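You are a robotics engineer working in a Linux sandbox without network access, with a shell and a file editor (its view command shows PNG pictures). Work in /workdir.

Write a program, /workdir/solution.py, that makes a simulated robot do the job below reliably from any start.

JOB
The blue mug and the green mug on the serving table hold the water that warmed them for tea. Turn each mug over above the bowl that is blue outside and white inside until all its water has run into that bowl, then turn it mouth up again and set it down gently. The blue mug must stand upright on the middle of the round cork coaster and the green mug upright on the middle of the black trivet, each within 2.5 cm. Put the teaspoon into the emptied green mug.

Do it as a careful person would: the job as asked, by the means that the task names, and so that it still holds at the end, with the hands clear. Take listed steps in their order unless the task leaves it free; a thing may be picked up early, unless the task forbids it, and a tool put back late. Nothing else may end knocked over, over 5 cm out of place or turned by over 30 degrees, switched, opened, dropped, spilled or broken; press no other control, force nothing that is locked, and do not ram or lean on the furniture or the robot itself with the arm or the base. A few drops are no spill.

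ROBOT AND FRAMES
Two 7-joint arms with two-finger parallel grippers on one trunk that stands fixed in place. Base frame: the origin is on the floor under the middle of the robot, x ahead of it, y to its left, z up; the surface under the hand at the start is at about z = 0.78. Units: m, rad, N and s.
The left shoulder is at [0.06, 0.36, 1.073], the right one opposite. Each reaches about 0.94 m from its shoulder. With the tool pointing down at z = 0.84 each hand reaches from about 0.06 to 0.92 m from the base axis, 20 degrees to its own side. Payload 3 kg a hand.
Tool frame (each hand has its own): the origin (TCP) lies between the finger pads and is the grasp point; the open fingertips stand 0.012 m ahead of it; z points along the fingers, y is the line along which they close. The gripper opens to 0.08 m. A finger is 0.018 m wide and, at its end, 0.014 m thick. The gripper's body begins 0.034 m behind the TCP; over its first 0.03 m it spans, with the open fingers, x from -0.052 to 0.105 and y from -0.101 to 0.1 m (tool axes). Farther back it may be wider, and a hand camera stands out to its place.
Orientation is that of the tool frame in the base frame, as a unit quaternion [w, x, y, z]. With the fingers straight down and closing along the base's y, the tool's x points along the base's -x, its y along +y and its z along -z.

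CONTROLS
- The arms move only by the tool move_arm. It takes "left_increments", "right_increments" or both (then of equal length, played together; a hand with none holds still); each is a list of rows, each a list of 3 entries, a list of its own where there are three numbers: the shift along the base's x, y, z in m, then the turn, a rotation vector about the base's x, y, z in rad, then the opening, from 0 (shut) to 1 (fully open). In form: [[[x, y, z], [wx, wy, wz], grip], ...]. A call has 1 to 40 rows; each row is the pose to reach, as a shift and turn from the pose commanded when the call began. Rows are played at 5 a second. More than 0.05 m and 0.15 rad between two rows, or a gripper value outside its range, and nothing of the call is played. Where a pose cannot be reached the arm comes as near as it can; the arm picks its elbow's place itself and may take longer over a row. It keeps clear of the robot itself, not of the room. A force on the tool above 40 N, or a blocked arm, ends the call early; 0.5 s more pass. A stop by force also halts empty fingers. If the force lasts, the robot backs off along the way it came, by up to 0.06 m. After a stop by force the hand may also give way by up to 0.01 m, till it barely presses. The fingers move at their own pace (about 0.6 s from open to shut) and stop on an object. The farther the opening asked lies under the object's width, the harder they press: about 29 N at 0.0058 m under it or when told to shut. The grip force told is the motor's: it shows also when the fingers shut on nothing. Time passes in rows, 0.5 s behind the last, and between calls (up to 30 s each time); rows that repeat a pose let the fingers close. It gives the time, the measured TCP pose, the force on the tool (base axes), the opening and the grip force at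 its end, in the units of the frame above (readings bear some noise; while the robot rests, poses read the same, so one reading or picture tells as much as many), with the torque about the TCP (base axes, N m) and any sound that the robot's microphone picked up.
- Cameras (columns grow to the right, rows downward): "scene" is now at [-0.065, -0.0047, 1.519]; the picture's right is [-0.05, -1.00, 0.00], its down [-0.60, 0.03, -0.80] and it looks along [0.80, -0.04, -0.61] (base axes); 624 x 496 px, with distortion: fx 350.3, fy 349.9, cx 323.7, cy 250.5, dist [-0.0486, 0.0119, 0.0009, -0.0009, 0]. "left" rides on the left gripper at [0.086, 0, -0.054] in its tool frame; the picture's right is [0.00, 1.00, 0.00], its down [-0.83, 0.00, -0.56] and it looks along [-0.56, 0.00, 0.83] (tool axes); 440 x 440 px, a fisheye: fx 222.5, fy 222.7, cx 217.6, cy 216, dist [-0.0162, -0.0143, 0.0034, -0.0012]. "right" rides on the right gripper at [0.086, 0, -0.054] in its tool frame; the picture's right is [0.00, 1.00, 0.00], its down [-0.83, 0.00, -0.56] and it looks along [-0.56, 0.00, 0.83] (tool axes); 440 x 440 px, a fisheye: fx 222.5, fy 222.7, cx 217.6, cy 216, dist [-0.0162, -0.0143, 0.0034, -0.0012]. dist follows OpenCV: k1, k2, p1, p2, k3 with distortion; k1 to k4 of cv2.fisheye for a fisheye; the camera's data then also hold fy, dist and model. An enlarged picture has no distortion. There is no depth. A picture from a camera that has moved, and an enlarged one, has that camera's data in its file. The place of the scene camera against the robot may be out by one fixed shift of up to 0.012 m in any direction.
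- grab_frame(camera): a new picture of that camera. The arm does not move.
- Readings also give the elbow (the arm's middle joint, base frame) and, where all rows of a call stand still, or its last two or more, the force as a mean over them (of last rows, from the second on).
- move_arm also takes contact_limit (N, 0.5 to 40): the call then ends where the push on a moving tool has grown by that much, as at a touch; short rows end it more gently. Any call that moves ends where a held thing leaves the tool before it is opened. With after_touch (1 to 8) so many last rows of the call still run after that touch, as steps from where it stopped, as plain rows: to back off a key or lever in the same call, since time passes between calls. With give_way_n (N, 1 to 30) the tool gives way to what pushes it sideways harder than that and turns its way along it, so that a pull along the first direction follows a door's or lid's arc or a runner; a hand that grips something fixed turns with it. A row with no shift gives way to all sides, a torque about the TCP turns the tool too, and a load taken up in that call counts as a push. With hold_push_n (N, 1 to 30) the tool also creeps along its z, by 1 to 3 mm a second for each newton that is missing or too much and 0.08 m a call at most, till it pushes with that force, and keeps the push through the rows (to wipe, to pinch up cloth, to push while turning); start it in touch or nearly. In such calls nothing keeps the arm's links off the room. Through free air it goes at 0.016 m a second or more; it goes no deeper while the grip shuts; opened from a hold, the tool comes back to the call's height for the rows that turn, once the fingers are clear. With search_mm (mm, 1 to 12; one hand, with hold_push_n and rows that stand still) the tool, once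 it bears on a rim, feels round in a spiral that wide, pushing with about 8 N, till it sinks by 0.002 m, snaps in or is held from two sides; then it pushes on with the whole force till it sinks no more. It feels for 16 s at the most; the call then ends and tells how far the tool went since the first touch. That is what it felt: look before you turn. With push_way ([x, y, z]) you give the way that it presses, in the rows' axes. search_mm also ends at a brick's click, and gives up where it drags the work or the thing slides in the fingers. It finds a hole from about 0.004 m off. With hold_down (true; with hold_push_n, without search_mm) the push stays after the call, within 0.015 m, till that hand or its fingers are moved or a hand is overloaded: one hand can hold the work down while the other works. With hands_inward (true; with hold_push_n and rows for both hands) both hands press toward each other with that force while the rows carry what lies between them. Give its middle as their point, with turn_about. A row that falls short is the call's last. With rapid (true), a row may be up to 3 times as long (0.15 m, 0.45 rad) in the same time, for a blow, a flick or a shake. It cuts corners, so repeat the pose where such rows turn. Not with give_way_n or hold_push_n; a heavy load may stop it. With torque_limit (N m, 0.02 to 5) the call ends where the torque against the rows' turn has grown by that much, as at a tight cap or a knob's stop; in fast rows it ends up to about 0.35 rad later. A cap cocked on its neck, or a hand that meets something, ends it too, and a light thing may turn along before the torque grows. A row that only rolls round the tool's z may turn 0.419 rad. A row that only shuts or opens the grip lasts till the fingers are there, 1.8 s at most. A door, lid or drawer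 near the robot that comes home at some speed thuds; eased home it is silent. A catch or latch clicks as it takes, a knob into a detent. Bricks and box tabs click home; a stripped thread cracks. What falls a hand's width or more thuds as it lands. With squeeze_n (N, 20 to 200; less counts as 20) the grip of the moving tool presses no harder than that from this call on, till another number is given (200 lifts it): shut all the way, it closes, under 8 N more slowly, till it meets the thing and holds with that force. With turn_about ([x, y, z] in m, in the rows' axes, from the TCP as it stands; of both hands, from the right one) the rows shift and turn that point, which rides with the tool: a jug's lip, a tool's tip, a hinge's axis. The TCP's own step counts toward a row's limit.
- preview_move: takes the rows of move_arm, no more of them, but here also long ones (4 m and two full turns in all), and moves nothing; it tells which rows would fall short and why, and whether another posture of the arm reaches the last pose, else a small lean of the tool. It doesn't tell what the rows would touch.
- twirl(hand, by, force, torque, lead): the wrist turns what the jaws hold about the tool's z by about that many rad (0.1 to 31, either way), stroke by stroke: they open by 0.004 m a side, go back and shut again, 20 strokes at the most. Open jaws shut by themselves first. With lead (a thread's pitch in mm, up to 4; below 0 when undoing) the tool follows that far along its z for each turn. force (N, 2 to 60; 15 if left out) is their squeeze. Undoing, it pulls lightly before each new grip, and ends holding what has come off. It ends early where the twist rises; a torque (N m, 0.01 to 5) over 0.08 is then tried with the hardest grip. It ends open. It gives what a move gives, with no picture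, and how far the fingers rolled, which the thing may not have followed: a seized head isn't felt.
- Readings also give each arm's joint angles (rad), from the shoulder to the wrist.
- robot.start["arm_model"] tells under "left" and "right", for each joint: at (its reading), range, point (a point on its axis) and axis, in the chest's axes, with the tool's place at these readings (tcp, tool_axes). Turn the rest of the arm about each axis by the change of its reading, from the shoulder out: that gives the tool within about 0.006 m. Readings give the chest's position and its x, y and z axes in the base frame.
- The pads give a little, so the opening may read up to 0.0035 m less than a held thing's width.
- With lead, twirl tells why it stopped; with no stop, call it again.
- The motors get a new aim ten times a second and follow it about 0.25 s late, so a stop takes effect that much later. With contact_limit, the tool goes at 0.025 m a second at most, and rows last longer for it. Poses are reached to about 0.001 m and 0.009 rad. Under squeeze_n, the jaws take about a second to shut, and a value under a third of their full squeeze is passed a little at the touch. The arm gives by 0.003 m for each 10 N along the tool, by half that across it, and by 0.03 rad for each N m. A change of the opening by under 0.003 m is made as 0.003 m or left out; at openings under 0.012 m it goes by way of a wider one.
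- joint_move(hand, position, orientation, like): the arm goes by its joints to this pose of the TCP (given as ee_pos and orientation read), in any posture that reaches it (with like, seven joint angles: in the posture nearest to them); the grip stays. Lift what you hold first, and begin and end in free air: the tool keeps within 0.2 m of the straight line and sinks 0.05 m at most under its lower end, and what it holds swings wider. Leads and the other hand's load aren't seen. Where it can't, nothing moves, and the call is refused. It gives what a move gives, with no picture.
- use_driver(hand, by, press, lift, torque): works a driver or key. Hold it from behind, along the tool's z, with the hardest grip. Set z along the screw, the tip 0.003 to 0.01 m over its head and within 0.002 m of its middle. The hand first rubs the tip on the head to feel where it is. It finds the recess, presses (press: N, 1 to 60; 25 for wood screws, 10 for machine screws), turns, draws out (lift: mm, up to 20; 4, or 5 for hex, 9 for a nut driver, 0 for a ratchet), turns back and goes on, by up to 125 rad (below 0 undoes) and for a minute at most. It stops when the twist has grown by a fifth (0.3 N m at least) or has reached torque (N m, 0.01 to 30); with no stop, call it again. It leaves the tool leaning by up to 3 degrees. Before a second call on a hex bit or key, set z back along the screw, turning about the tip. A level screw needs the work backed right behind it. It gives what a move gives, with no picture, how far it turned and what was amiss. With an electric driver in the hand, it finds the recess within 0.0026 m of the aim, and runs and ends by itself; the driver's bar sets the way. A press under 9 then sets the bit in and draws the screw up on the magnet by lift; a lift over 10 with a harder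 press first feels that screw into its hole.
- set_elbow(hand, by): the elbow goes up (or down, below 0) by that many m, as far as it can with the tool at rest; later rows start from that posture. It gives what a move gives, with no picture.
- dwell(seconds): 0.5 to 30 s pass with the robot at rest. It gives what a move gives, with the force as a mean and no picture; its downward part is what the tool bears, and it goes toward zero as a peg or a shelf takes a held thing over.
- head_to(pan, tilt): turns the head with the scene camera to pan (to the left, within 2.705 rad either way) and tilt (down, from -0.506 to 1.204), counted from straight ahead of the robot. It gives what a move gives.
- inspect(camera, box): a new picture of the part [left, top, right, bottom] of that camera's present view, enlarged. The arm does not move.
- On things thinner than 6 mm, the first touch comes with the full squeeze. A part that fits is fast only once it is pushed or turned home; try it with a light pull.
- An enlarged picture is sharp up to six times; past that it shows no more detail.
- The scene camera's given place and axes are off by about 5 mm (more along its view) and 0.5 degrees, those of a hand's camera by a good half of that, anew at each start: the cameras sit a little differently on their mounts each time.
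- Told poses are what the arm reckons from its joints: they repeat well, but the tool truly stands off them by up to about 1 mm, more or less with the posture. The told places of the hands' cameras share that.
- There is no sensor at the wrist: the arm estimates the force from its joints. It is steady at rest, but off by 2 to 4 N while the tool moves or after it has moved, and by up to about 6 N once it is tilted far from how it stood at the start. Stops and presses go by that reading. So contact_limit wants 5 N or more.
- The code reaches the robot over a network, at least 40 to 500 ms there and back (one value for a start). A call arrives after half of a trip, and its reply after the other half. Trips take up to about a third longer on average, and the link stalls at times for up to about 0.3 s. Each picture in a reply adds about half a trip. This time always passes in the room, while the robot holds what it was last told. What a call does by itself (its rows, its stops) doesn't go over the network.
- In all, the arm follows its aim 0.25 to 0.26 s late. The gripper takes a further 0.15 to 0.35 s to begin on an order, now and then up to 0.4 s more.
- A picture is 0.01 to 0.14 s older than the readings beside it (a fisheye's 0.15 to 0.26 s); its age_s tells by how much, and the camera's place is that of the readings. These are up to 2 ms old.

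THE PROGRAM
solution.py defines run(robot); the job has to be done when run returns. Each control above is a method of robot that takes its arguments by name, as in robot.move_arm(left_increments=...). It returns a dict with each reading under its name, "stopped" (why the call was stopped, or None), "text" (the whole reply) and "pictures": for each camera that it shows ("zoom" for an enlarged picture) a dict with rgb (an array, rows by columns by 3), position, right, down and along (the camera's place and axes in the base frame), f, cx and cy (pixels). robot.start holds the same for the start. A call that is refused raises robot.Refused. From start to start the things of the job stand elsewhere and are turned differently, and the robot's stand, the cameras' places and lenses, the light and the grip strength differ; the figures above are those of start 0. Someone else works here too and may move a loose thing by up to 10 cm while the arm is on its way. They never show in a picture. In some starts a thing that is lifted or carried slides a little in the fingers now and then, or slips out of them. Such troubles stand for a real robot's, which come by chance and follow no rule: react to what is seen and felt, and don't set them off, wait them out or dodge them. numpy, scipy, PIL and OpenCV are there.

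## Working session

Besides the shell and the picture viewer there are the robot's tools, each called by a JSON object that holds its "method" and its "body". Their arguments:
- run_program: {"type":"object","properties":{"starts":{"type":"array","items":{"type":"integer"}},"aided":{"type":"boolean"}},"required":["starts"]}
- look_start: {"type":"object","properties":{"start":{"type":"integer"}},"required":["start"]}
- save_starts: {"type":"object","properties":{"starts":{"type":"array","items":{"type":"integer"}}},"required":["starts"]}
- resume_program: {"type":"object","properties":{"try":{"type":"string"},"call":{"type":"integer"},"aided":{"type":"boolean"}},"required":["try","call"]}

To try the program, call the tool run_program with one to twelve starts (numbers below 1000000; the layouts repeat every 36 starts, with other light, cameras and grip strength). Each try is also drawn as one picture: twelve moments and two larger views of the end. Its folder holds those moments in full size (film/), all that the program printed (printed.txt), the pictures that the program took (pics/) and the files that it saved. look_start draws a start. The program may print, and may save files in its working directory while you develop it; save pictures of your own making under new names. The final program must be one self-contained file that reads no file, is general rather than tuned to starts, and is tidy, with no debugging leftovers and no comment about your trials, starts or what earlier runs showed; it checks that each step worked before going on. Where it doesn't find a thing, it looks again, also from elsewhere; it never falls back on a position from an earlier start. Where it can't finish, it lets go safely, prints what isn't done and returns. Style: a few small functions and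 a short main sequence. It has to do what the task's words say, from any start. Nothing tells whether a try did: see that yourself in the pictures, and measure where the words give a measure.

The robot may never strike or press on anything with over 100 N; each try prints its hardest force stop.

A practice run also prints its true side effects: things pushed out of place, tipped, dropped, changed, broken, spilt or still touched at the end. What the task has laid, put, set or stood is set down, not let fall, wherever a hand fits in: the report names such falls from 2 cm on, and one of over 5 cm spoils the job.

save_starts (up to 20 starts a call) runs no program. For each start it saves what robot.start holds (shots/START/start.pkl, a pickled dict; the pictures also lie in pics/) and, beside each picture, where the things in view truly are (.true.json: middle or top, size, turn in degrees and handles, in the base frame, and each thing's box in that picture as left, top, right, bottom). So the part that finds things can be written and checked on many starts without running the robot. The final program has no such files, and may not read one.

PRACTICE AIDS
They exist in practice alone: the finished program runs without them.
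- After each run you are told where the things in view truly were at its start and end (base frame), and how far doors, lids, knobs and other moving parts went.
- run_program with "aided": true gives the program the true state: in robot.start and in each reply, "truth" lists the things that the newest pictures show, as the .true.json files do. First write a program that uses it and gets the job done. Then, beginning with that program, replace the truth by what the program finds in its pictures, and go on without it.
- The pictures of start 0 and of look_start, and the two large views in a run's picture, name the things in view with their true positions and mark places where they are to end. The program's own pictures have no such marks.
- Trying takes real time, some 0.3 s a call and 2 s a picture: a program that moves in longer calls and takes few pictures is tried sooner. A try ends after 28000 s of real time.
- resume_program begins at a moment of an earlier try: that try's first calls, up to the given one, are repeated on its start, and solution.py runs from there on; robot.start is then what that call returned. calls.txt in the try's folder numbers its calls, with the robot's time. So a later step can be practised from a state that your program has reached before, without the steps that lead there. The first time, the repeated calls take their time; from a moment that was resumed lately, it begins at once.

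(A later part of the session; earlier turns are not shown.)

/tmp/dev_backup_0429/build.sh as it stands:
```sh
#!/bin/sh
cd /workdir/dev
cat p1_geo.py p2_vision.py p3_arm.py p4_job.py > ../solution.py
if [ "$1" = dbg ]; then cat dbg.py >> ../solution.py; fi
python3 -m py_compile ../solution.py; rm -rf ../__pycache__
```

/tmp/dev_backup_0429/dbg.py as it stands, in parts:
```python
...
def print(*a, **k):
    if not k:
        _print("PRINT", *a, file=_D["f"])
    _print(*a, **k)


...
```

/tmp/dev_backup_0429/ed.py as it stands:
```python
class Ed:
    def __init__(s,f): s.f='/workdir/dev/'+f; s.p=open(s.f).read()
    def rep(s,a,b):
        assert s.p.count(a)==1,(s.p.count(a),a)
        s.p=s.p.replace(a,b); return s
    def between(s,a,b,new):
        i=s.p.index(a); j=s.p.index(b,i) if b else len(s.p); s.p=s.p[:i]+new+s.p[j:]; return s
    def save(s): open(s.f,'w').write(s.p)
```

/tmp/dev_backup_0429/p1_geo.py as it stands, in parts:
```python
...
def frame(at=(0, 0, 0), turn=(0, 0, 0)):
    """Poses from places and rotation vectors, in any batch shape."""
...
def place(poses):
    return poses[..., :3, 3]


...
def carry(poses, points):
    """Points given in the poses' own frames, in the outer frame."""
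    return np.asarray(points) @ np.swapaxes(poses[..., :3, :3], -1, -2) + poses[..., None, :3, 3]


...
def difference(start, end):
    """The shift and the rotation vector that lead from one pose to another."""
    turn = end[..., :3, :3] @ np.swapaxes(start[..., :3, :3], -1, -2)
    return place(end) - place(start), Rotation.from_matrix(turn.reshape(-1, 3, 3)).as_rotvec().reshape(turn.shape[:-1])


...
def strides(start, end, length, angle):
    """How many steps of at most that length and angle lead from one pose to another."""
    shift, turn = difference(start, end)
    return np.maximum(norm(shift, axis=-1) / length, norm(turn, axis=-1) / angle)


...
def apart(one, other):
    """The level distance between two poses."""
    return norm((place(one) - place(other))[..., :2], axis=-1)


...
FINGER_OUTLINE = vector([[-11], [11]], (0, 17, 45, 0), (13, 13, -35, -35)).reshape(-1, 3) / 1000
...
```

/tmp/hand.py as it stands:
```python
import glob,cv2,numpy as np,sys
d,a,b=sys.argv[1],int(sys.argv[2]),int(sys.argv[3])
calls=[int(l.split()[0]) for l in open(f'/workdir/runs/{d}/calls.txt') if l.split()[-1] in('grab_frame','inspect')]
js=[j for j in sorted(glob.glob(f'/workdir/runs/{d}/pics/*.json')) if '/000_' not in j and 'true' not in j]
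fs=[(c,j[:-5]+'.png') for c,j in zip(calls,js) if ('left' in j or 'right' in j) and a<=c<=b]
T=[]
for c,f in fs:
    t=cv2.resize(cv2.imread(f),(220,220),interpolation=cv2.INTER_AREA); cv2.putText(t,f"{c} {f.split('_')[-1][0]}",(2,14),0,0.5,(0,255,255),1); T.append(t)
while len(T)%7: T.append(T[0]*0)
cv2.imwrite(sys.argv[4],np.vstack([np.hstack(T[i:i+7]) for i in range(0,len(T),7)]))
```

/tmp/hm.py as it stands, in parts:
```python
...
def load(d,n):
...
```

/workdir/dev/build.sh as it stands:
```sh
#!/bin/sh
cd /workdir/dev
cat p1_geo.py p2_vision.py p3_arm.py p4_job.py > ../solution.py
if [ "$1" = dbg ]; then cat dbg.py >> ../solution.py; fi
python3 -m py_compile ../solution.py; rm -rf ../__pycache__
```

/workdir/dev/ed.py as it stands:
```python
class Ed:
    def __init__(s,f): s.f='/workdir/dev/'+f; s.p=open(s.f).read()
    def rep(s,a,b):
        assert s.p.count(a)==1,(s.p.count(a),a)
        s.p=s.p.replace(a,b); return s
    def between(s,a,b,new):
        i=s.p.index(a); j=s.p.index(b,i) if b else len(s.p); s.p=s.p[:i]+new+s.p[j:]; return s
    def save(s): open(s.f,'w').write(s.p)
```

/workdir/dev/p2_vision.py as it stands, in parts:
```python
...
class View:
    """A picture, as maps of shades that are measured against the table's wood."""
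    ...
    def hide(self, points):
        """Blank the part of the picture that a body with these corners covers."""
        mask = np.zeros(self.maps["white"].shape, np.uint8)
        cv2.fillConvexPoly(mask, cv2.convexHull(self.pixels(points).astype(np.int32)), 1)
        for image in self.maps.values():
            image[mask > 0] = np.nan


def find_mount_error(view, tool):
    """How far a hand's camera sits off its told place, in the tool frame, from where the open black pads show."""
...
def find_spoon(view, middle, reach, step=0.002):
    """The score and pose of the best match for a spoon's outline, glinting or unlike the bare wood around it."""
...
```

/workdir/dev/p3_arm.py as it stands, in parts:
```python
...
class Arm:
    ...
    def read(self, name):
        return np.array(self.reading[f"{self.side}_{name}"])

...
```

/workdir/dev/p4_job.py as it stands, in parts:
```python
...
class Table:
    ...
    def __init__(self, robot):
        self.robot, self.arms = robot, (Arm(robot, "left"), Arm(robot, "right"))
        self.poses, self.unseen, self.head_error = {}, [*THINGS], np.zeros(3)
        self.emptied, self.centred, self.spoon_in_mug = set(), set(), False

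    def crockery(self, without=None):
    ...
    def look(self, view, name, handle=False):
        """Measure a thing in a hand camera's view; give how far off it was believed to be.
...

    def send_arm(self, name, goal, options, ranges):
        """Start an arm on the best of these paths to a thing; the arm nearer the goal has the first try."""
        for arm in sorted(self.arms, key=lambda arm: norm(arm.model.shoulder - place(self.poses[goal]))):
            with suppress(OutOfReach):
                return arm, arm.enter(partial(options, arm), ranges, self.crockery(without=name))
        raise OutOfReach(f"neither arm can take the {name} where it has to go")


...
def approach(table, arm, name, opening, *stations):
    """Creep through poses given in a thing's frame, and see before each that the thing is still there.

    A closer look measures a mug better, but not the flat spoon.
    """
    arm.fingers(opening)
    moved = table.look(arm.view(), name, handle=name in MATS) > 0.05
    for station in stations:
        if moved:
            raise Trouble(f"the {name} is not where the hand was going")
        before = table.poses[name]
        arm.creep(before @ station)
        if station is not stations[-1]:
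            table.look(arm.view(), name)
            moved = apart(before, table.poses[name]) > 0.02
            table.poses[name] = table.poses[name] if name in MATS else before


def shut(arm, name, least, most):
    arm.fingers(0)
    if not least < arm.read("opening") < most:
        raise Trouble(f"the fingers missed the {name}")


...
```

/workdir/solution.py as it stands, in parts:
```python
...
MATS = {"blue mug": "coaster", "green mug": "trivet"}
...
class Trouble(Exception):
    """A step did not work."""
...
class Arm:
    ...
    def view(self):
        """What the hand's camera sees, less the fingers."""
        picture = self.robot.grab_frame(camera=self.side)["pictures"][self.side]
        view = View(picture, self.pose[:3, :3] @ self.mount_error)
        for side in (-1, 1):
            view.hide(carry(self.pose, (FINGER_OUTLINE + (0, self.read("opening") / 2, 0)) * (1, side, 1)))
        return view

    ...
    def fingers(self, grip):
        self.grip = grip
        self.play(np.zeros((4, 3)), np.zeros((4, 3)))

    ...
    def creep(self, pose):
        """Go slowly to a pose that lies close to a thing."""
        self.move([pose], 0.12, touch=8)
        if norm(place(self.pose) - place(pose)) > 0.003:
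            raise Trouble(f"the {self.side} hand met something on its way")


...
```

```bash
cd /workdir && python3 /tmp/hand.py 055_start224 105 240 /tmp/m.png; grep -n grab runs/055_start224/calls.txt | sed -n '32,50p' | tr '\n' ' '
```

```text
120:120 299.7 s grab_frame 122:122 307.5 s grab_frame 128:128 320.1 s grab_frame 133:133 332.2 s grab_frame 138:138 349.8 s grab_frame 140:140 357.7 s grab_frame 146:146 371.3 s grab_frame 151:151 383.0 s grab_frame 156:156 399.3 s grab_frame 158:158 407.1 s grab_frame 164:164 420.2 s grab_frame 169:169 431.5 s grab_frame 174:174 448.8 s grab_frame 176:176 456.9 s grab_frame 182:182 470.5 s grab_frame 187:187 482.2 s grab_frame 192:192 498.9 s grab_frame 194:194 506.7 s grab_frame 200:200 519.6 s grab_frame 
```

View /tmp/m.png

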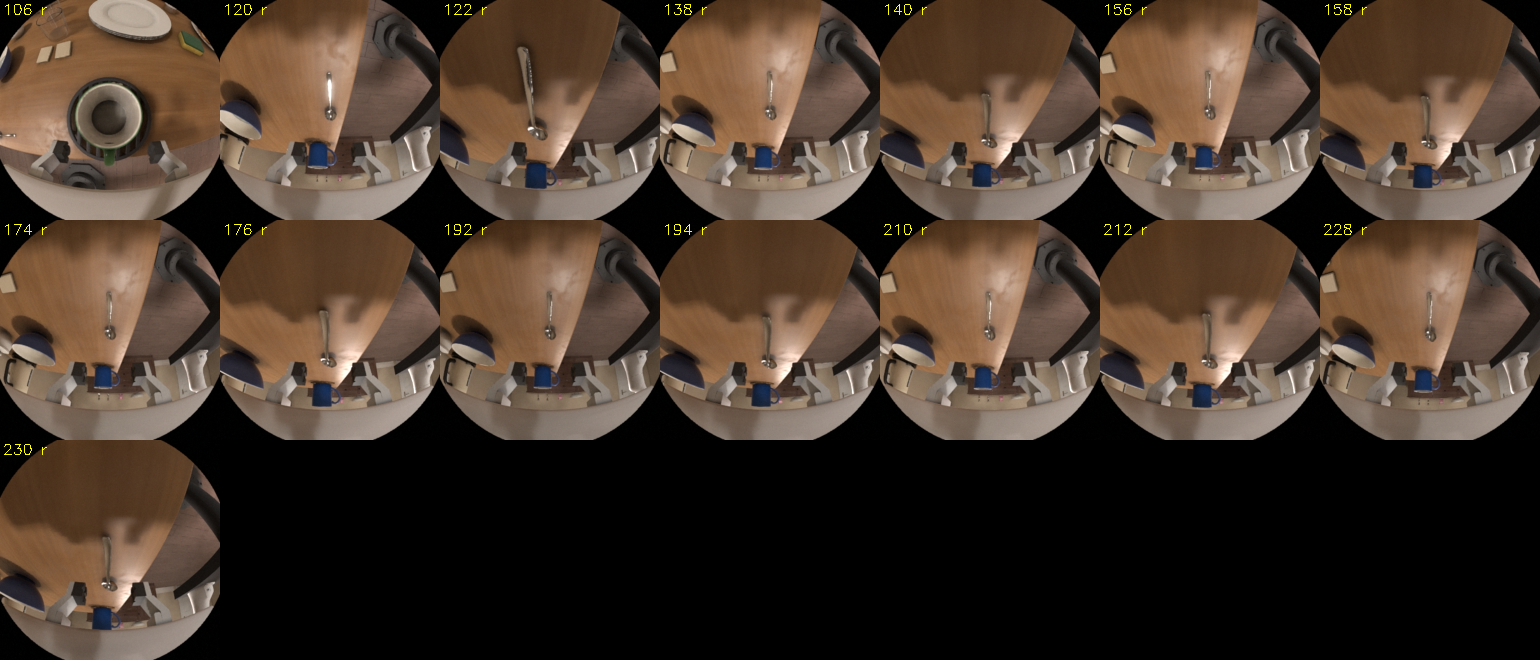

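```bash
cd /workdir && cat > /tmp/cl.py <<'EOF'
exec(open('/tmp/hm.py').read().split("if __name__")[0])
import pickle,os
from multiprocessing import Pool
def pairs(d):
    name=d.split('/')[-1]
    lines=[l.split() for l in open(d+'/calls.txt')]
    calls=[int(l[0]) for l in lines if l[-1] in('grab_frame','inspect')]
    js=[j for j in sorted(glob.glob(d+'/pics/*.json')) if '/000_' not in j and 'true' not in j]
    J=dict(zip(calls,js)); out=[]; ME={}
    for n in calls:
        if n+2 in J and J[n].endswith(('left.json','right.json')) and J[n+2][-9:]==J[n][-9:] and lines[n][-1]=='move_arm':
            c1,T1=load(name,n); c2,T2=load(name,n+2)
            if not (T2[2,3]<0.838 and T1[2,3]-T2[2,3]>0.05 and strides(T1,T2,1e9,0.45)<1 and lines[n-2][-1]=='move_arm' and lines[n-4][-1]=='joint_move'): continue
            side='left' if J[n].endswith('left.json') else 'right'
            if side not in ME:
                c,T=load(name,side); ME[side]=find_mount_error(View(c),T)
            def mk(c,T):
                v=View(c,T[:3,:3]@ME[side])
                for s in (-1,1): v.hide(carry(T,(FINGER_OUTLINE+(0,.022,0))*(1,s,1)))
                return v
            g=place(T2@frame((0,0,0.04)))
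            v1,v2=mk(c1,T1),mk(c2,T2)
            s1,p1=find_spoon(v1,g[:2],0.06)
            r={k:find_spoon(v2,place(p1)[:2],k) for k in (0.14,0.03,0.008)}
            out.append((name,n,side,ME[side],s1,p1,r))
    return out
if __name__=='__main__':
    ds=[d for d in sorted(glob.glob('/workdir/runs/0[45]*_*')) if int(d.split('/')[-1][:3]) in (44,45,48,49,50,51,52,54,55)]
    with Pool(os.cpu_count()) as P: R=sum(P.map(pairs,ds),[])
    pickle.dump(R,open('/tmp/cl.pkl','wb'))
    print(len(R))
    for name,n,side,me,s1,p1,r in R:
        if r[0.008][0]<0.55 or apart(r[0.03][1],p1)>0.008:
            print(name[2:],n,f"{s1:.2f}",*[f"| {k}: {s:.2f} {apart(p,p1)*1e3:.0f}mm {np.degrees(norm(difference(p,p1)[1])):.0f}d" for k,(s,p) in r.items()])
EOF
nproc; OMP_NUM_THREADS=1 timeout 570 python3 /tmp/cl.py
```

```text
2
132
4_start1 108 0.98 | 0.14: 0.84 50mm 0d | 0.03: 0.54 35mm 0d | 0.008: 0.02 9mm 64d
5_start114 182 0.79 | 0.14: 0.55 56mm 4d | 0.03: 0.29 31mm 8d | 0.008: 0.05 11mm 152d
5_start115 199 0.91 | 0.14: 0.28 64mm 8d | 0.03: 0.00 35mm 168d | 0.008: -0.00 8mm 164d
5_start115 238 0.73 | 0.14: 0.54 14mm 0d | 0.03: 0.54 14mm 0d | 0.008: 0.50 6mm 0d
5_start115 290 0.83 | 0.14: 0.71 14mm 4d | 0.03: 0.71 14mm 4d | 0.008: 0.65 6mm 0d
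5_start117 114 0.89 | 0.14: 0.77 8mm 0d | 0.03: 0.77 8mm 0d | 0.008: 0.77 2mm 0d
5_start123 141 0.87 | 0.14: 0.81 57mm 4d | 0.03: 0.31 16mm 176d | 0.008: 0.13 6mm 52d
5_start125 111 0.80 | 0.14: 0.58 47mm 16d | 0.03: 0.45 41mm 12d | 0.008: -0.01 10mm 132d
8_start130 109 0.62 | 0.14: 0.45 6mm 0d | 0.03: 0.45 6mm 0d | 0.008: 0.45 6mm 0d
8_start141 106 0.98 | 0.14: 0.94 8mm 0d | 0.03: 0.94 8mm 0d | 0.008: 0.94 8mm 0d
8_start141 133 0.95 | 0.14: 0.91 11mm 0d | 0.03: 0.91 11mm 0d | 0.008: 0.90 6mm 0d
0_start148 168 0.99 | 0.14: 0.52 102mm 172d | 0.03: 0.00 31mm 144d | 0.008: 0.00 9mm 172d
1_start202 116 0.53 | 0.14: 0.25 4mm 0d | 0.03: 0.25 4mm 0d | 0.008: 0.25 4mm 0d
1_start202 134 0.52 | 0.14: 0.35 156mm 120d | 0.03: 0.24 2mm 4d | 0.008: 0.24 2mm 4d
2_start202 111 0.59 | 0.14: 0.39 159mm 124d | 0.03: 0.25 2mm 0d | 0.008: 0.25 2mm 0d
2_start202 129 0.54 | 0.14: 0.45 156mm 120d | 0.03: 0.25 2mm 4d | 0.008: 0.25 2mm 4d
2_start202 147 0.64 | 0.14: 0.49 157mm 120d | 0.03: 0.30 3mm 0d | 0.008: 0.30 3mm 0d
4_start212 150 0.60 | 0.14: 0.52 0mm 0d | 0.03: 0.52 0mm 0d | 0.008: 0.52 0mm 0d
4_start212 177 0.93 | 0.14: 0.62 136mm 132d | 0.03: 0.06 34mm 116d | 0.008: 0.00 8mm 8d
4_start213 149 0.98 | 0.14: 0.93 8mm 0d | 0.03: 0.93 8mm 0d | 0.008: 0.93 6mm 0d
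4_start214 159 0.71 | 0.14: 0.53 9mm 0d | 0.03: 0.53 9mm 0d | 0.008: 0.53 9mm 0d
4_start216 114 0.88 | 0.14: 0.86 83mm 0d | 0.03: 0.02 22mm 148d | 0.008: -0.00 8mm 56d
4_start221 131 0.95 | 0.14: 0.97 95mm 8d | 0.03: 0.17 27mm 148d | 0.008: 0.07 4mm 96d
4_start222 135 0.74 | 0.14: 0.34 123mm 144d | 0.03: 0.01 10mm 168d | 0.008: 0.00 7mm 164d
4_start223 117 0.88 | 0.14: 0.62 78mm 4d | 0.03: 0.56 34mm 4d | 0.008: -0.01 10mm 4d
4_start223 135 0.86 | 0.14: 0.72 16mm 0d | 0.03: 0.72 16mm 0d | 0.008: 0.69 4mm 0d
5_start224 120 0.57 | 0.14: 0.80 61mm 4d | 0.03: 0.47 34mm 0d | 0.008: 0.23 6mm 176d
5_start224 138 0.64 | 0.14: 0.41 32mm 172d | 0.03: 0.41 30mm 172d | 0.008: 0.39 10mm 0d
5_start224 156 0.62 | 0.14: 0.43 151mm 120d | 0.03: 0.40 27mm 4d | 0.008: 0.38 10mm 0d
5_start224 174 0.57 | 0.14: 0.46 33mm 4d | 0.03: 0.46 25mm 0d | 0.008: 0.43 6mm 0d
5_start224 192 0.60 | 0.14: 0.44 157mm 120d | 0.03: 0.38 8mm 0d | 0.008: 0.38 6mm 0d
5_start224 210 0.66 | 0.14: 0.43 35mm 172d | 0.03: 0.43 29mm 4d | 0.008: 0.38 7mm 0d
5_start224 228 0.63 | 0.14: 0.50 154mm 120d | 0.03: 0.41 27mm 4d | 0.008: 0.38 8mm 0d
5_start224 246 0.68 | 0.14: 0.49 150mm 120d | 0.03: 0.40 26mm 172d | 0.008: 0.37 10mm 0d
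5_start224 264 0.65 | 0.14: 0.51 153mm 120d | 0.03: 0.39 25mm 0d | 0.008: 0.37 10mm 0d
5_start224 282 0.64 | 0.14: 0.46 151mm 120d | 0.03: 0.43 31mm 172d | 0.008: 0.37 8mm 0d
5_start224 300 0.66 | 0.14: 0.46 153mm 120d | 0.03: 0.42 27mm 4d | 0.008: 0.37 7mm 0d
5_start224 318 0.66 | 0.14: 0.48 151mm 120d | 0.03: 0.43 30mm 172d | 0.008: 0.41 10mm 0d
5_start230 147 0.96 | 0.14: 0.89 12mm 0d | 0.03: 0.89 12mm 0d | 0.008: 0.88 7mm 0d
```

```bash
cd /workdir/dev && cat > /tmp/e.py <<'EOF'
from ed import Ed
Ed('p4_job.py').rep('''        self.emptied, self.centred, self.spoon_in_mug = set(), set(), False
''','''        self.emptied, self.centred, self.spoon_in_mug, self.spoon_missed = set(), set(), False, []
''').rep('''    def send_arm(self''','''    def has_moved(self, view, name):
        """Whether a close view shows that a thing has left its place; it also measures a mug better.

        The flat spoon shows poorly in the hand's shadow, so where it was missed and then found again it is let be.
        """
        if name in MATS:
            return self.look(view, name) > 0.02
        pose = self.poses[name]
        here, anywhere = (find_spoon(view, place(pose)[:2], reach)[0] for reach in (0.008, 0.14))
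        moved = here <= 0.42 * anywhere and all(apart(pose, missed) > 0.01 for missed in self.spoon_missed)
        if moved:
            self.spoon_missed.append(pose)
        return moved

    def send_arm(self''').between('''    """Creep through poses given in a thing's frame''','''def shut(''','''    """Creep through poses given in a thing's frame, and see before each that the thing is still there."""
    arm.fingers(opening)
    moved = table.look(arm.view(), name, handle=name in MATS) > 0.05
    for station in stations:
        if moved:
            raise Trouble(f"the {name} is not where the hand was going")
        arm.creep(table.poses[name] @ station)
        moved = station is not stations[-1] and table.has_moved(arm.view(), name)


''').save()
EOF
PYTHONPATH=. python3 /tmp/e.py && sed -i 's/so where it was missed and then found again it is let be\./so a miss where it has since been found does not count./' p4_job.py && cd .. && sh dev/build.sh && awk 'length>120' solution.py; diff runs/055_start224/solution.py solution.py; python3 - <<'EOF'
import pickle,numpy as np
R=pickle.load(open('/tmp/cl.pkl','rb'))
print(np.sort([round(float(r[0.008][0]/max(r[0.14][0],1e-6)),2) for *_,r in R])[:24])
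print(np.sort([round(float(x[4]),2) for x in R])[:16])
EOF
```

```text
664c664
<         self.emptied, self.centred, self.spoon_in_mug = set(), set(), False
---
>         self.emptied, self.centred, self.spoon_in_mug, self.spoon_missed = set(), set(), False, []
768a769,782
>     def has_moved(self, view, name):
>         """Whether a close view shows that a thing has left its place; it also measures a mug better.
> 
>         The flat spoon shows poorly in the hand's shadow, so a miss where it has since been found does not count.
>         """
>         if name in MATS:
>             return self.look(view, name) > 0.02
>         pose = self.poses[name]
>         here, anywhere = (find_spoon(view, place(pose)[:2], reach)[0] for reach in (0.008, 0.14))
>         moved = here <= 0.42 * anywhere and all(apart(pose, missed) > 0.01 for missed in self.spoon_missed)
>         if moved:
>             self.spoon_missed.append(pose)
>         return moved
> 
805,808c819
<     """Creep through poses given in a thing's frame, and see before each that the thing is still there.
< 
<     A closer look measures a mug better, but not the flat spoon.
<     """
---
>     """Creep through poses given in a thing's frame, and see before each that the thing is still there."""
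814,819c825,826
<         before = table.poses[name]
<         arm.creep(before @ station)
<         if station is not stations[-1]:
<             table.look(arm.view(), name)
<             moved = apart(before, table.poses[name]) > 0.02
<             table.poses[name] = table.poses[name] if name in MATS else before
---
>         arm.creep(table.poses[name] @ station)
>         moved = station is not stations[-1] and table.has_moved(arm.view(), name)
[-0.02 -0.01 -0.   -0.    0.    0.01  0.01  0.02  0.07  0.1   0.16  0.28
  0.55  0.61  0.64  0.7   0.73  0.75  0.76  0.8   0.81  0.84  0.86  0.87]
[0.43 0.5  0.52 0.53 0.53 0.54 0.57 0.57 0.58 0.59 0.6  0.6  0.6  0.6
 0.61 0.61]
```

{"method": "run_program", "body": {"starts": [224,202]}}

```text
start 224: the program ran to its end; ended at 343 s after 137 calls; force stops 0; side effects: none; picture: runs/056_start224/film.png
truly, at the start (base frame, m): mug middle [0.868, 0.318, 0.827], turned 180.0 degrees; slop bowl middle [0.836, 0.085, 0.814], turned -35.0 degrees; coaster top [0.626, 0.327, 0.786], turned 26.0 degrees; mug middle [0.666, -0.091, 0.827], turned 180.0 degrees; trivet top [0.641, -0.301, 0.798], turned -5.0 degrees; teaspoon middle [0.593, 0.049, 0.787], turned 95.0 degrees; trivet middle [0.641, -0.301, 0.789], turned -5.0 degrees; coaster middle [0.626, 0.327, 0.783], turned 26.0 degrees
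truly, at the end (base frame, m): mug middle [0.613, 0.327, 0.833], turned -179.0 degrees; slop bowl middle [0.836, 0.085, 0.814], turned -35.0 degrees; coaster top [0.626, 0.327, 0.786], turned 26.0 degrees; mug middle [0.625, -0.301, 0.845], turned 176.0 degrees; trivet top [0.641, -0.301, 0.798], turned -5.0 degrees; teaspoon middle [0.641, -0.273, 0.873], turned -89.0 degrees; sponge middle [0.875, -0.6, 0.796]; coaster middle [0.626, 0.327, 0.783], turned 26.0 degrees; trivet middle [0.641, -0.301, 0.789], turned -5.0 degrees
truly, parts that move: kettle switch turns from 0 (shut) to 14 (open) degrees: 0 at the start, 0 to 0 on the way, 0 at the end; kettle lid turns from 0 (shut) to 82 (open) degrees: -0 at the start, -0 to -0 on the way, -0 at the end; left serving table drawer slides from 0 (shut) to 340 (open) mm: 0 at the start, 0 to 0 on the way, 0 at the end; middle serving table drawer slides from 0 (shut) to 340 (open) mm: 0 at the start, 0 to 0 on the way, 0 at the end
Done.

start 202: the program ran to its end; ended at 343 s after 133 calls; force stops 0; side effects: none; picture: runs/056_start202/film.png
truly, at the start (base frame, m): mug middle [0.882, 0.412, 0.827], turned 180.0 degrees; slop bowl middle [0.88, -0.044, 0.814], turned 110.0 degrees; coaster top [0.851, 0.194, 0.786], turned 9.0 degrees; mug middle [0.648, -0.204, 0.827], turned 180.0 degrees; trivet top [0.688, -0.46, 0.798], turned -11.0 degrees; teaspoon middle [0.662, 0.059, 0.787], turned 102.0 degrees; coaster middle [0.851, 0.194, 0.783], turned 9.0 degrees
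truly, at the end (base frame, m): mug middle [0.835, 0.196, 0.833], turned 179.0 degrees; slop bowl middle [0.88, -0.044, 0.814], turned 110.0 degrees; coaster top [0.851, 0.194, 0.786], turned 8.0 degrees; mug middle [0.674, -0.457, 0.845], turned -179.0 degrees; trivet top [0.688, -0.46, 0.798], turned -11.0 degrees; teaspoon middle [0.686, -0.474, 0.867], turned 70.0 degrees; trivet middle [0.688, -0.46, 0.789], turned -11.0 degrees; sponge middle [0.925, -0.7, 0.796]
truly, parts that move: kettle switch turns from 0 (shut) to 14 (open) degrees: 0 at the start, 0 to 0 on the way, 0 at the end; kettle lid turns from 0 (shut) to 82 (open) degrees: -0 at the start, -0 to -0 on the way, -0 at the end; left serving table drawer slides from 0 (shut) to 340 (open) mm: 0 at the start, 0 to 0 on the way, 0 at the end; middle serving table drawer slides from 0 (shut) to 340 (open) mm: 0 at the start, 0 to 0 on the way, 0 at the end; dial turns from 0 (shut) to 355 (open) degrees: 0 at the start, 0 to 0 on the way, 0 at the end
Done.
```

{"method": "run_program", "body": {"starts": [308,309,310,311,312,313,314,315,316,317,318,319]}}

```text
start 308: the program ran to its end; ended at 363 s after 141 calls; force stops 0; side effects: none; picture: runs/057_start308/film.png
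truly, at the start (base frame, m): mug middle [0.844, 0.461, 0.827], turned 180.0 degrees; slop bowl middle [0.882, 0.054, 0.814], turned 159.0 degrees; coaster top [0.722, 0.318, 0.786], turned 126.0 degrees; mug middle [0.729, -0.093, 0.827], turned 180.0 degrees; trivet top [0.712, -0.27, 0.798], turned 68.0 degrees; teaspoon middle [0.671, -0.014, 0.787], turned -176.0 degrees; trivet middle [0.712, -0.27, 0.789], turned 68.0 degrees
truly, at the end (base frame, m): mug middle [0.706, 0.319, 0.833], turned 180.0 degrees; slop bowl middle [0.882, 0.054, 0.814], turned 159.0 degrees; coaster top [0.722, 0.318, 0.786], turned 126.0 degrees; mug middle [0.699, -0.269, 0.845], turned 179.0 degrees; trivet top [0.712, -0.27, 0.798], turned 68.0 degrees; teaspoon middle [0.733, -0.255, 0.868], turned -139.0 degrees; coaster middle [0.722, 0.318, 0.783], turned 126.0 degrees; sponge middle [0.925, -0.6, 0.796]
truly, parts that move: kettle switch turns from 0 (shut) to 14 (open) degrees: 0 at the start, 0 to 0 on the way, 0 at the end; kettle lid turns from 0 (shut) to 82 (open) degrees: -0 at the start, -0 to -0 on the way, -0 at the end; left serving table drawer slides from 0 (shut) to 340 (open) mm: 0 at the start, 0 to 0 on the way, 0 at the end; middle serving table drawer slides from 0 (shut) to 340 (open) mm: 0 at the start, 0 to 0 on the way, 0 at the end
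Done.

start 309: the program ran to its end; ended at 684 s after 251 calls; force stops 0; side effects: none; picture: runs/057_start309/film.png
truly, at the start (base frame, m): mug middle [0.858, 0.319, 0.827], turned 180.0 degrees; slop bowl middle [0.916, 0.084, 0.814], turned 174.0 degrees; coaster top [0.678, 0.356, 0.786], turned 135.0 degrees; mug middle [0.734, -0.144, 0.827], turned 180.0 degrees; trivet top [0.692, -0.36, 0.798], turned -11.0 degrees; teaspoon middle [0.777, 0.129, 0.787], turned 98.0 degrees; trivet middle [0.692, -0.36, 0.789], turned -11.0 degrees; coaster middle [0.678, 0.356, 0.783], turned 135.0 degrees
truly, at the end (base frame, m): mug middle [0.663, 0.358, 0.833], turned 178.0 degrees; slop bowl middle [0.916, 0.084, 0.814], turned 174.0 degrees; coaster top [0.678, 0.356, 0.786], turned 135.0 degrees; mug middle [0.677, -0.359, 0.845], turned -180.0 degrees; trivet top [0.692, -0.36, 0.798], turned -10.0 degrees; teaspoon middle [0.688, -0.343, 0.867], turned -69.0 degrees; trivet middle [0.692, -0.36, 0.789], turned -10.0 degrees; coaster middle [0.678, 0.356, 0.783], turned 135.0 degrees; sponge middle [0.925, -0.65, 0.796]
truly, parts that move: kettle switch turns from 0 (shut) to 14 (open) degrees: 0 at the start, 0 to 0 on the way, 0 at the end; left serving table drawer slides from 0 (shut) to 340 (open) mm: 0 at the start, 0 to 0 on the way, 0 at the end; kettle lid turns from 0 (shut) to 82 (open) degrees: -0 at the start, -0 to -0 on the way, -0 at the end; middle serving table drawer slides from 0 (shut) to 340 (open) mm: 0 at the start, 0 to 0 on the way, 0 at the end
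Trying to empty the green mug and stand it on the trivet: the green mug has slipped out of the fingers.
Trying to empty the green mug and stand it on the trivet: the green mug is not where the hand was going.
Trying to put the teaspoon into the green mug: the teaspoon has slipped out of the fingers.
Done.

start 310: the program ran to its end; ended at 369 s after 153 calls; force stops 0; side effects: none; picture: runs/057_start310/film.png
truly, at the start (base frame, m): mug middle [0.882, 0.412, 0.827], turned 180.0 degrees; slop bowl middle [0.88, -0.044, 0.814], turned 110.0 degrees; coaster top [0.851, 0.194, 0.786], turned 9.0 degrees; mug middle [0.648, -0.204, 0.827], turned 180.0 degrees; trivet top [0.688, -0.46, 0.798], turned -11.0 degrees; teaspoon middle [0.662, 0.059, 0.787], turned 102.0 degrees
truly, at the end (base frame, m): mug middle [0.838, 0.196, 0.833], turned -179.0 degrees; slop bowl middle [0.88, -0.044, 0.814], turned 110.0 degrees; coaster top [0.851, 0.194, 0.786], turned 8.0 degrees; mug middle [0.674, -0.458, 0.845], turned -180.0 degrees; trivet top [0.688, -0.46, 0.798], turned -11.0 degrees; teaspoon middle [0.684, -0.473, 0.866], turned 69.0 degrees; trivet middle [0.688, -0.46, 0.789], turned -11.0 degrees; sponge middle [0.925, -0.7, 0.796]
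truly, parts that move: kettle switch turns from 0 (shut) to 14 (open) degrees: 0 at the start, 0 to 0 on the way, 0 at the end; kettle lid turns from 0 (shut) to 82 (open) degrees: -0 at the start, -0 to -0 on the way, -0 at the end; left serving table drawer slides from 0 (shut) to 340 (open) mm: 0 at the start, 0 to 0 on the way, 0 at the end; middle serving table drawer slides from 0 (shut) to 340 (open) mm: 0 at the start, 0 to 0 on the way, 0 at the end; dial turns from 0 (shut) to 355 (open) degrees: 0 at the start, 0 to 0 on the way, 0 at the end
Trying to put the teaspoon into the green mug: the teaspoon is not where the hand was going.
Done.

start 311: the program ran to its end; ended at 482 s after 188 calls; force stops 0; side effects: none; picture: runs/057_start311/film.png
truly, at the start (base frame, m): mug middle [0.876, 0.395, 0.827], turned 180.0 degrees; slop bowl middle [0.916, 0.067, 0.814], turned -109.0 degrees; coaster top [0.65, 0.288, 0.786], turned -166.0 degrees; mug middle [0.746, -0.221, 0.827], turned 180.0 degrees; trivet top [0.692, -0.406, 0.798], turned 158.0 degrees; teaspoon middle [0.726, -0.125, 0.787], turned 173.0 degrees; trivet middle [0.692, -0.406, 0.789], turned 158.0 degrees; coaster middle [0.65, 0.288, 0.783], turned -166.0 degrees; tea bag middle [0.884, -0.234, 0.784]
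truly, at the end (base frame, m): mug middle [0.635, 0.288, 0.833], turned -180.0 degrees; slop bowl middle [0.916, 0.067, 0.814], turned -109.0 degrees; coaster top [0.65, 0.288, 0.786], turned -166.0 degrees; mug middle [0.678, -0.405, 0.845], turned -180.0 degrees; trivet top [0.692, -0.406, 0.798], turned 158.0 degrees; teaspoon middle [0.693, -0.387, 0.867], turned -80.0 degrees; trivet middle [0.692, -0.406, 0.789], turned 158.0 degrees; coaster middle [0.65, 0.288, 0.783], turned -166.0 degrees; sponge middle [0.925, -0.65, 0.796]
truly, parts that move: kettle switch turns from 0 (shut) to 14 (open) degrees: 0 at the start, 0 to 0 on the way, 0 at the end; kettle lid turns from 0 (shut) to 82 (open) degrees: -0 at the start, -0 to -0 on the way, -0 at the end; left serving table drawer slides from 0 (shut) to 340 (open) mm: 0 at the start, 0 to 0 on the way, 0 at the end; middle serving table drawer slides from 0 (shut) to 340 (open) mm: 0 at the start, 0 to 0 on the way, 0 at the end
Done.

start 312: the program ran to its end; ended at 800 s after 304 calls; force stops 0; side effects: none; picture: runs/057_start312/film.png
truly, at the start (base frame, m): mug middle [0.956, 0.342, 0.827], turned 180.0 degrees; slop bowl middle [0.917, 0.108, 0.814], turned -179.0 degrees; coaster top [0.749, 0.406, 0.786], turned -19.0 degrees; mug middle [0.775, -0.156, 0.827], turned 180.0 degrees; trivet top [0.68, -0.346, 0.798], turned 107.0 degrees; teaspoon middle [0.875, -0.038, 0.787], turned -154.0 degrees; trivet middle [0.68, -0.346, 0.789], turned 107.0 degrees
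truly, at the end (base frame, m): mug middle [0.736, 0.404, 0.833], turned 180.0 degrees; slop bowl middle [0.917, 0.108, 0.814], turned -179.0 degrees; coaster top [0.749, 0.406, 0.786], turned -19.0 degrees; mug middle [0.665, -0.343, 0.845], turned -179.0 degrees; trivet top [0.68, -0.346, 0.798], turned 107.0 degrees; teaspoon middle [0.68, -0.361, 0.867], turned 79.0 degrees; coaster middle [0.749, 0.406, 0.783], turned -19.0 degrees; trivet middle [0.68, -0.346, 0.789], turned 107.0 degrees; sponge middle [0.925, -0.65, 0.796]
truly, parts that move: kettle switch turns from 0 (shut) to 14 (open) degrees: 0 at the start, 0 to 0 on the way, 0 at the end; kettle lid turns from 0 (shut) to 82 (open) degrees: -0 at the start, -0 to -0 on the way, -0 at the end; left serving table drawer slides from 0 (shut) to 340 (open) mm: 0 at the start, 0 to 0 on the way, 0 at the end; middle serving table drawer slides from 0 (shut) to 340 (open) mm: 0 at the start, 0 to 0 on the way, 0 at the end
Trying to empty the green mug and stand it on the trivet: the green mug has slipped out of the fingers.
Trying to empty the green mug and stand it on the trivet: the green mug has slipped out of the fingers.
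Trying to empty the green mug and stand it on the trivet: the green mug has slipped out of the fingers.
Done.

start 313: the program ran to its end; ended at 467 s after 161 calls; force stops 0; side effects: none; picture: runs/057_start313/film.png
truly, at the start (base frame, m): mug middle [0.846, 0.476, 0.827], turned 180.0 degrees; slop bowl middle [0.88, 0.156, 0.814], turned -161.0 degrees; coaster top [0.662, 0.325, 0.786], turned 107.0 degrees; mug middle [0.764, -0.036, 0.827], turned 180.0 degrees; trivet top [0.701, -0.265, 0.798], turned 107.0 degrees; teaspoon middle [0.667, 0.124, 0.787], turned -63.0 degrees; trivet middle [0.701, -0.265, 0.789], turned 107.0 degrees; coaster middle [0.662, 0.325, 0.783], turned 107.0 degrees
truly, at the end (base frame, m): mug middle [0.648, 0.326, 0.833], turned 179.0 degrees; slop bowl middle [0.88, 0.156, 0.814], turned -161.0 degrees; coaster top [0.662, 0.325, 0.786], turned 107.0 degrees; mug middle [0.685, -0.262, 0.845], turned 177.0 degrees; trivet top [0.701, -0.265, 0.798], turned 107.0 degrees; teaspoon middle [0.703, -0.244, 0.868], turned -90.0 degrees; coaster middle [0.662, 0.325, 0.783], turned 107.0 degrees; sponge middle [0.925, -0.6, 0.796]
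truly, parts that move: kettle switch turns from 0 (shut) to 14 (open) degrees: 0 at the start, 0 to 0 on the way, 0 at the end; kettle lid turns from 0 (shut) to 82 (open) degrees: -0 at the start, -0 to -0 on the way, -0 at the end; left serving table drawer slides from 0 (shut) to 340 (open) mm: 0 at the start, 0 to 0 on the way, 0 at the end; middle serving table drawer slides from 0 (shut) to 340 (open) mm: 0 at the start, 0 to 0 on the way, 0 at the end
Done.

start 314: the program ran to its end; ended at 404 s after 162 calls; force stops 0; side effects: none; picture: runs/057_start314/film.png
truly, at the start (base frame, m): mug middle [0.877, 0.305, 0.827], turned 180.0 degrees; slop bowl middle [0.955, 0.091, 0.814], turned 131.0 degrees; coaster top [0.701, 0.282, 0.786], turned -161.0 degrees; mug middle [0.777, 0.053, 0.827], turned 180.0 degrees; trivet top [0.773, -0.29, 0.798], turned -105.0 degrees; teaspoon middle [0.682, 0.039, 0.787], turned 96.0 degrees; trivet middle [0.773, -0.29, 0.789], turned -105.0 degrees; coaster middle [0.701, 0.282, 0.783], turned -161.0 degrees
truly, at the end (base frame, m): mug middle [0.684, 0.284, 0.833], turned 173.0 degrees; slop bowl middle [0.955, 0.091, 0.814], turned 131.0 degrees; coaster top [0.701, 0.282, 0.786], turned -161.0 degrees; mug middle [0.76, -0.29, 0.845], turned -179.0 degrees; trivet top [0.773, -0.29, 0.798], turned -105.0 degrees; teaspoon middle [0.79, -0.301, 0.866], turned 131.0 degrees; coaster middle [0.701, 0.282, 0.783], turned -161.0 degrees
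truly, parts that move: kettle switch turns from 0 (shut) to 14 (open) degrees: 0 at the start, 0 to 0 on the way, 0 at the end; left serving table drawer slides from 0 (shut) to 340 (open) mm: 0 at the start, 0 to 0 on the way, 0 at the end; kettle lid turns from 0 (shut) to 82 (open) degrees: -0 at the start, -0 to -0 on the way, -0 at the end; middle serving table drawer slides from 0 (shut) to 340 (open) mm: 0 at the start, 0 to 0 on the way, 0 at the end
Done.

start 315: the program ran to its end; ended at 433 s after 169 calls; force stops 0; side effects: none; picture: runs/057_start315/film.png
truly, at the start (base frame, m): mug middle [0.797, 0.447, 0.827], turned 180.0 degrees; slop bowl middle [0.824, 0.217, 0.814], turned -167.0 degrees; coaster top [0.65, 0.251, 0.786], turned -111.0 degrees; mug middle [0.676, -0.237, 0.827], turned 180.0 degrees; trivet top [0.722, -0.43, 0.798], turned -177.0 degrees; teaspoon middle [0.67, -0.01, 0.787], turned -90.0 degrees; coaster middle [0.65, 0.251, 0.783], turned -111.0 degrees
truly, at the end (base frame, m): mug middle [0.635, 0.256, 0.833], turned 179.0 degrees; slop bowl middle [0.824, 0.217, 0.814], turned -167.0 degrees; coaster top [0.65, 0.251, 0.786], turned -111.0 degrees; mug middle [0.707, -0.429, 0.845], turned 180.0 degrees; trivet top [0.722, -0.43, 0.798], turned -177.0 degrees; teaspoon middle [0.739, -0.417, 0.867], turned -142.0 degrees; trivet middle [0.722, -0.43, 0.789], turned -177.0 degrees; sponge middle [0.925, -0.65, 0.796]
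truly, parts that move: kettle switch turns from 0 (shut) to 14 (open) degrees: 0 at the start, 0 to 0 on the way, 0 at the end; left serving table drawer slides from 0 (shut) to 340 (open) mm: 0 at the start, 0 to 0 on the way, 0 at the end; kettle lid turns from 0 (shut) to 82 (open) degrees: -0 at the start, -0 to -0 on the way, -0 at the end; middle serving table drawer slides from 0 (shut) to 340 (open) mm: 0 at the start, 0 to 0 on the way, 0 at the end; dial turns from 0 (shut) to 355 (open) degrees: 0 at the start, 0 to 0 on the way, 0 at the end
Done.

start 316: the program ran to its end; ended at 448 s after 160 calls; force stops 0; side effects: none; picture: runs/057_start316/film.png
truly, at the start (base frame, m): mug middle [0.848, 0.218, 0.827], turned 180.0 degrees; slop bowl middle [0.864, 0.03, 0.814], turned -122.0 degrees; coaster top [0.657, 0.28, 0.786], turned 43.0 degrees; mug middle [0.651, -0.147, 0.827], turned 180.0 degrees; trivet top [0.681, -0.358, 0.798], turned 77.0 degrees; teaspoon middle [0.654, -0.022, 0.787], turned 94.0 degrees; coaster middle [0.657, 0.28, 0.783], turned 43.0 degrees; trivet middle [0.681, -0.358, 0.789], turned 77.0 degrees
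truly, at the end (base frame, m): mug middle [0.643, 0.276, 0.833], turned -160.0 degrees; slop bowl middle [0.864, 0.03, 0.814], turned -122.0 degrees; coaster top [0.657, 0.28, 0.786], turned 42.0 degrees; mug middle [0.667, -0.358, 0.845], turned 179.0 degrees; trivet top [0.681, -0.358, 0.798], turned 77.0 degrees; teaspoon middle [0.703, -0.374, 0.87], turned 136.0 degrees; trivet middle [0.681, -0.358, 0.789], turned 77.0 degrees; sponge middle [0.925, -0.65, 0.796]; coaster middle [0.657, 0.28, 0.783], turned 42.0 degrees
truly, parts that move: left serving table drawer slides from 0 (shut) to 340 (open) mm: 0 at the start, 0 to 0 on the way, 0 at the end; kettle switch turns from 0 (shut) to 14 (open) degrees: 0 at the start, 0 to 0 on the way, 0 at the end; kettle lid turns from 0 (shut) to 82 (open) degrees: -0 at the start, -0 to -0 on the way, -0 at the end; middle serving table drawer slides from 0 (shut) to 340 (open) mm: 0 at the start, 0 to 0 on the way, 0 at the end
Trying to put the teaspoon into the green mug: the teaspoon is not where the hand was going.
Done.

start 317: the program ran to its end; ended at 560 s after 187 calls; force stops 0; side effects: none; picture: runs/057_start317/film.png
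truly, at the start (base frame, m): mug middle [0.966, 0.423, 0.827], turned 180.0 degrees; slop bowl middle [0.872, 0.173, 0.814], turned 141.0 degrees; coaster top [0.685, 0.464, 0.786], turned -165.0 degrees; mug middle [0.765, -0.108, 0.827], turned 180.0 degrees; trivet top [0.703, -0.448, 0.798], turned 77.0 degrees; teaspoon middle [0.642, 0.09, 0.787], turned 126.0 degrees; coaster middle [0.685, 0.464, 0.783], turned -165.0 degrees
truly, at the end (base frame, m): mug middle [0.671, 0.464, 0.833], turned -176.0 degrees; slop bowl middle [0.872, 0.173, 0.814], turned 141.0 degrees; coaster top [0.685, 0.464, 0.786], turned -165.0 degrees; mug middle [0.689, -0.447, 0.845], turned -179.0 degrees; trivet top [0.703, -0.448, 0.798], turned 77.0 degrees; teaspoon middle [0.698, -0.464, 0.867], turned 60.0 degrees; coaster middle [0.685, 0.464, 0.783], turned -165.0 degrees; trivet middle [0.703, -0.448, 0.789], turned 77.0 degrees; sponge middle [0.925, -0.6, 0.796]
truly, parts that move: kettle switch turns from 0 (shut) to 14 (open) degrees: 0 at the start, 0 to 0 on the way, 0 at the end; kettle lid turns from 0 (shut) to 82 (open) degrees: -0 at the start, -0 to -0 on the way, -0 at the end; left serving table drawer slides from 0 (shut) to 340 (open) mm: 0 at the start, 0 to 0 on the way, 0 at the end; middle serving table drawer slides from 0 (shut) to 340 (open) mm: 0 at the start, 0 to 0 on the way, 0 at the end; dial turns from 0 (shut) to 355 (open) degrees: 0 at the start, 0 to 0 on the way, 0 at the end
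Done.

start 318: the program ran to its end; ended at 348 s after 132 calls; force stops 0; side effects: none; picture: runs/057_start318/film.png
truly, at the start (base frame, m): mug middle [0.835, 0.352, 0.827], turned 180.0 degrees; slop bowl middle [0.853, 0.012, 0.814], turned -63.0 degrees; coaster top [0.796, 0.193, 0.786], turned -81.0 degrees; mug middle [0.785, -0.215, 0.827], turned 180.0 degrees; trivet top [0.733, -0.492, 0.798], turned -97.0 degrees; teaspoon middle [0.67, -0.06, 0.787], turned -90.0 degrees; coaster middle [0.796, 0.193, 0.783], turned -81.0 degrees
truly, at the end (base frame, m): mug middle [0.783, 0.192, 0.833], turned 180.0 degrees; slop bowl middle [0.853, 0.012, 0.814], turned -63.0 degrees; coaster top [0.796, 0.193, 0.786], turned -81.0 degrees; mug middle [0.719, -0.49, 0.845], turned 172.0 degrees; trivet top [0.733, -0.492, 0.798], turned -97.0 degrees; teaspoon middle [0.743, -0.472, 0.869], turned -104.0 degrees; trivet middle [0.733, -0.492, 0.789], turned -97.0 degrees; sponge middle [0.925, -0.7, 0.796]
truly, parts that move: kettle switch turns from 0 (shut) to 14 (open) degrees: 0 at the start, 0 to 0 on the way, 0 at the end; kettle lid turns from 0 (shut) to 82 (open) degrees: -0 at the start, -0 to -0 on the way, -0 at the end; left serving table drawer slides from 0 (shut) to 340 (open) mm: 0 at the start, 0 to 0 on the way, 0 at the end; middle serving table drawer slides from 0 (shut) to 340 (open) mm: 0 at the start, 0 to 0 on the way, 0 at the end
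Done.

start 319: the program ran to its end; ended at 336 s after 142 calls; force stops 0; side effects: none; picture: runs/057_start319/film.png
truly, at the start (base frame, m): mug middle [0.925, 0.459, 0.827], turned 180.0 degrees; slop bowl middle [0.846, 0.079, 0.814], turned 7.0 degrees; coaster top [0.821, 0.3, 0.786], turned 72.0 degrees; mug middle [0.74, -0.133, 0.827], turned 180.0 degrees; trivet top [0.7, -0.371, 0.798], turned -72.0 degrees; teaspoon middle [0.643, -0.006, 0.787], turned 49.0 degrees; trivet middle [0.7, -0.371, 0.789], turned -72.0 degrees; coaster middle [0.821, 0.3, 0.783], turned 72.0 degrees
truly, at the end (base frame, m): mug middle [0.81, 0.303, 0.833], turned -179.0 degrees; slop bowl middle [0.846, 0.079, 0.814], turned 7.0 degrees; coaster top [0.821, 0.299, 0.786], turned 72.0 degrees; mug middle [0.687, -0.369, 0.845], turned -178.0 degrees; trivet top [0.7, -0.371, 0.798], turned -72.0 degrees; teaspoon middle [0.699, -0.352, 0.866], turned -71.0 degrees; trivet middle [0.7, -0.371, 0.789], turned -72.0 degrees; sponge middle [0.925, -0.6, 0.796]
truly, parts that move: kettle switch turns from 0 (shut) to 14 (open) degrees: 0 at the start, 0 to 0 on the way, 0 at the end; kettle lid turns from 0 (shut) to 82 (open) degrees: -0 at the start, -0 to -0 on the way, -0 at the end; left serving table drawer slides from 0 (shut) to 340 (open) mm: 0 at the start, 0 to 0 on the way, 0 at the end; middle serving table drawer slides from 0 (shut) to 340 (open) mm: 0 at the start, 0 to 0 on the way, 0 at the end
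Done.
```

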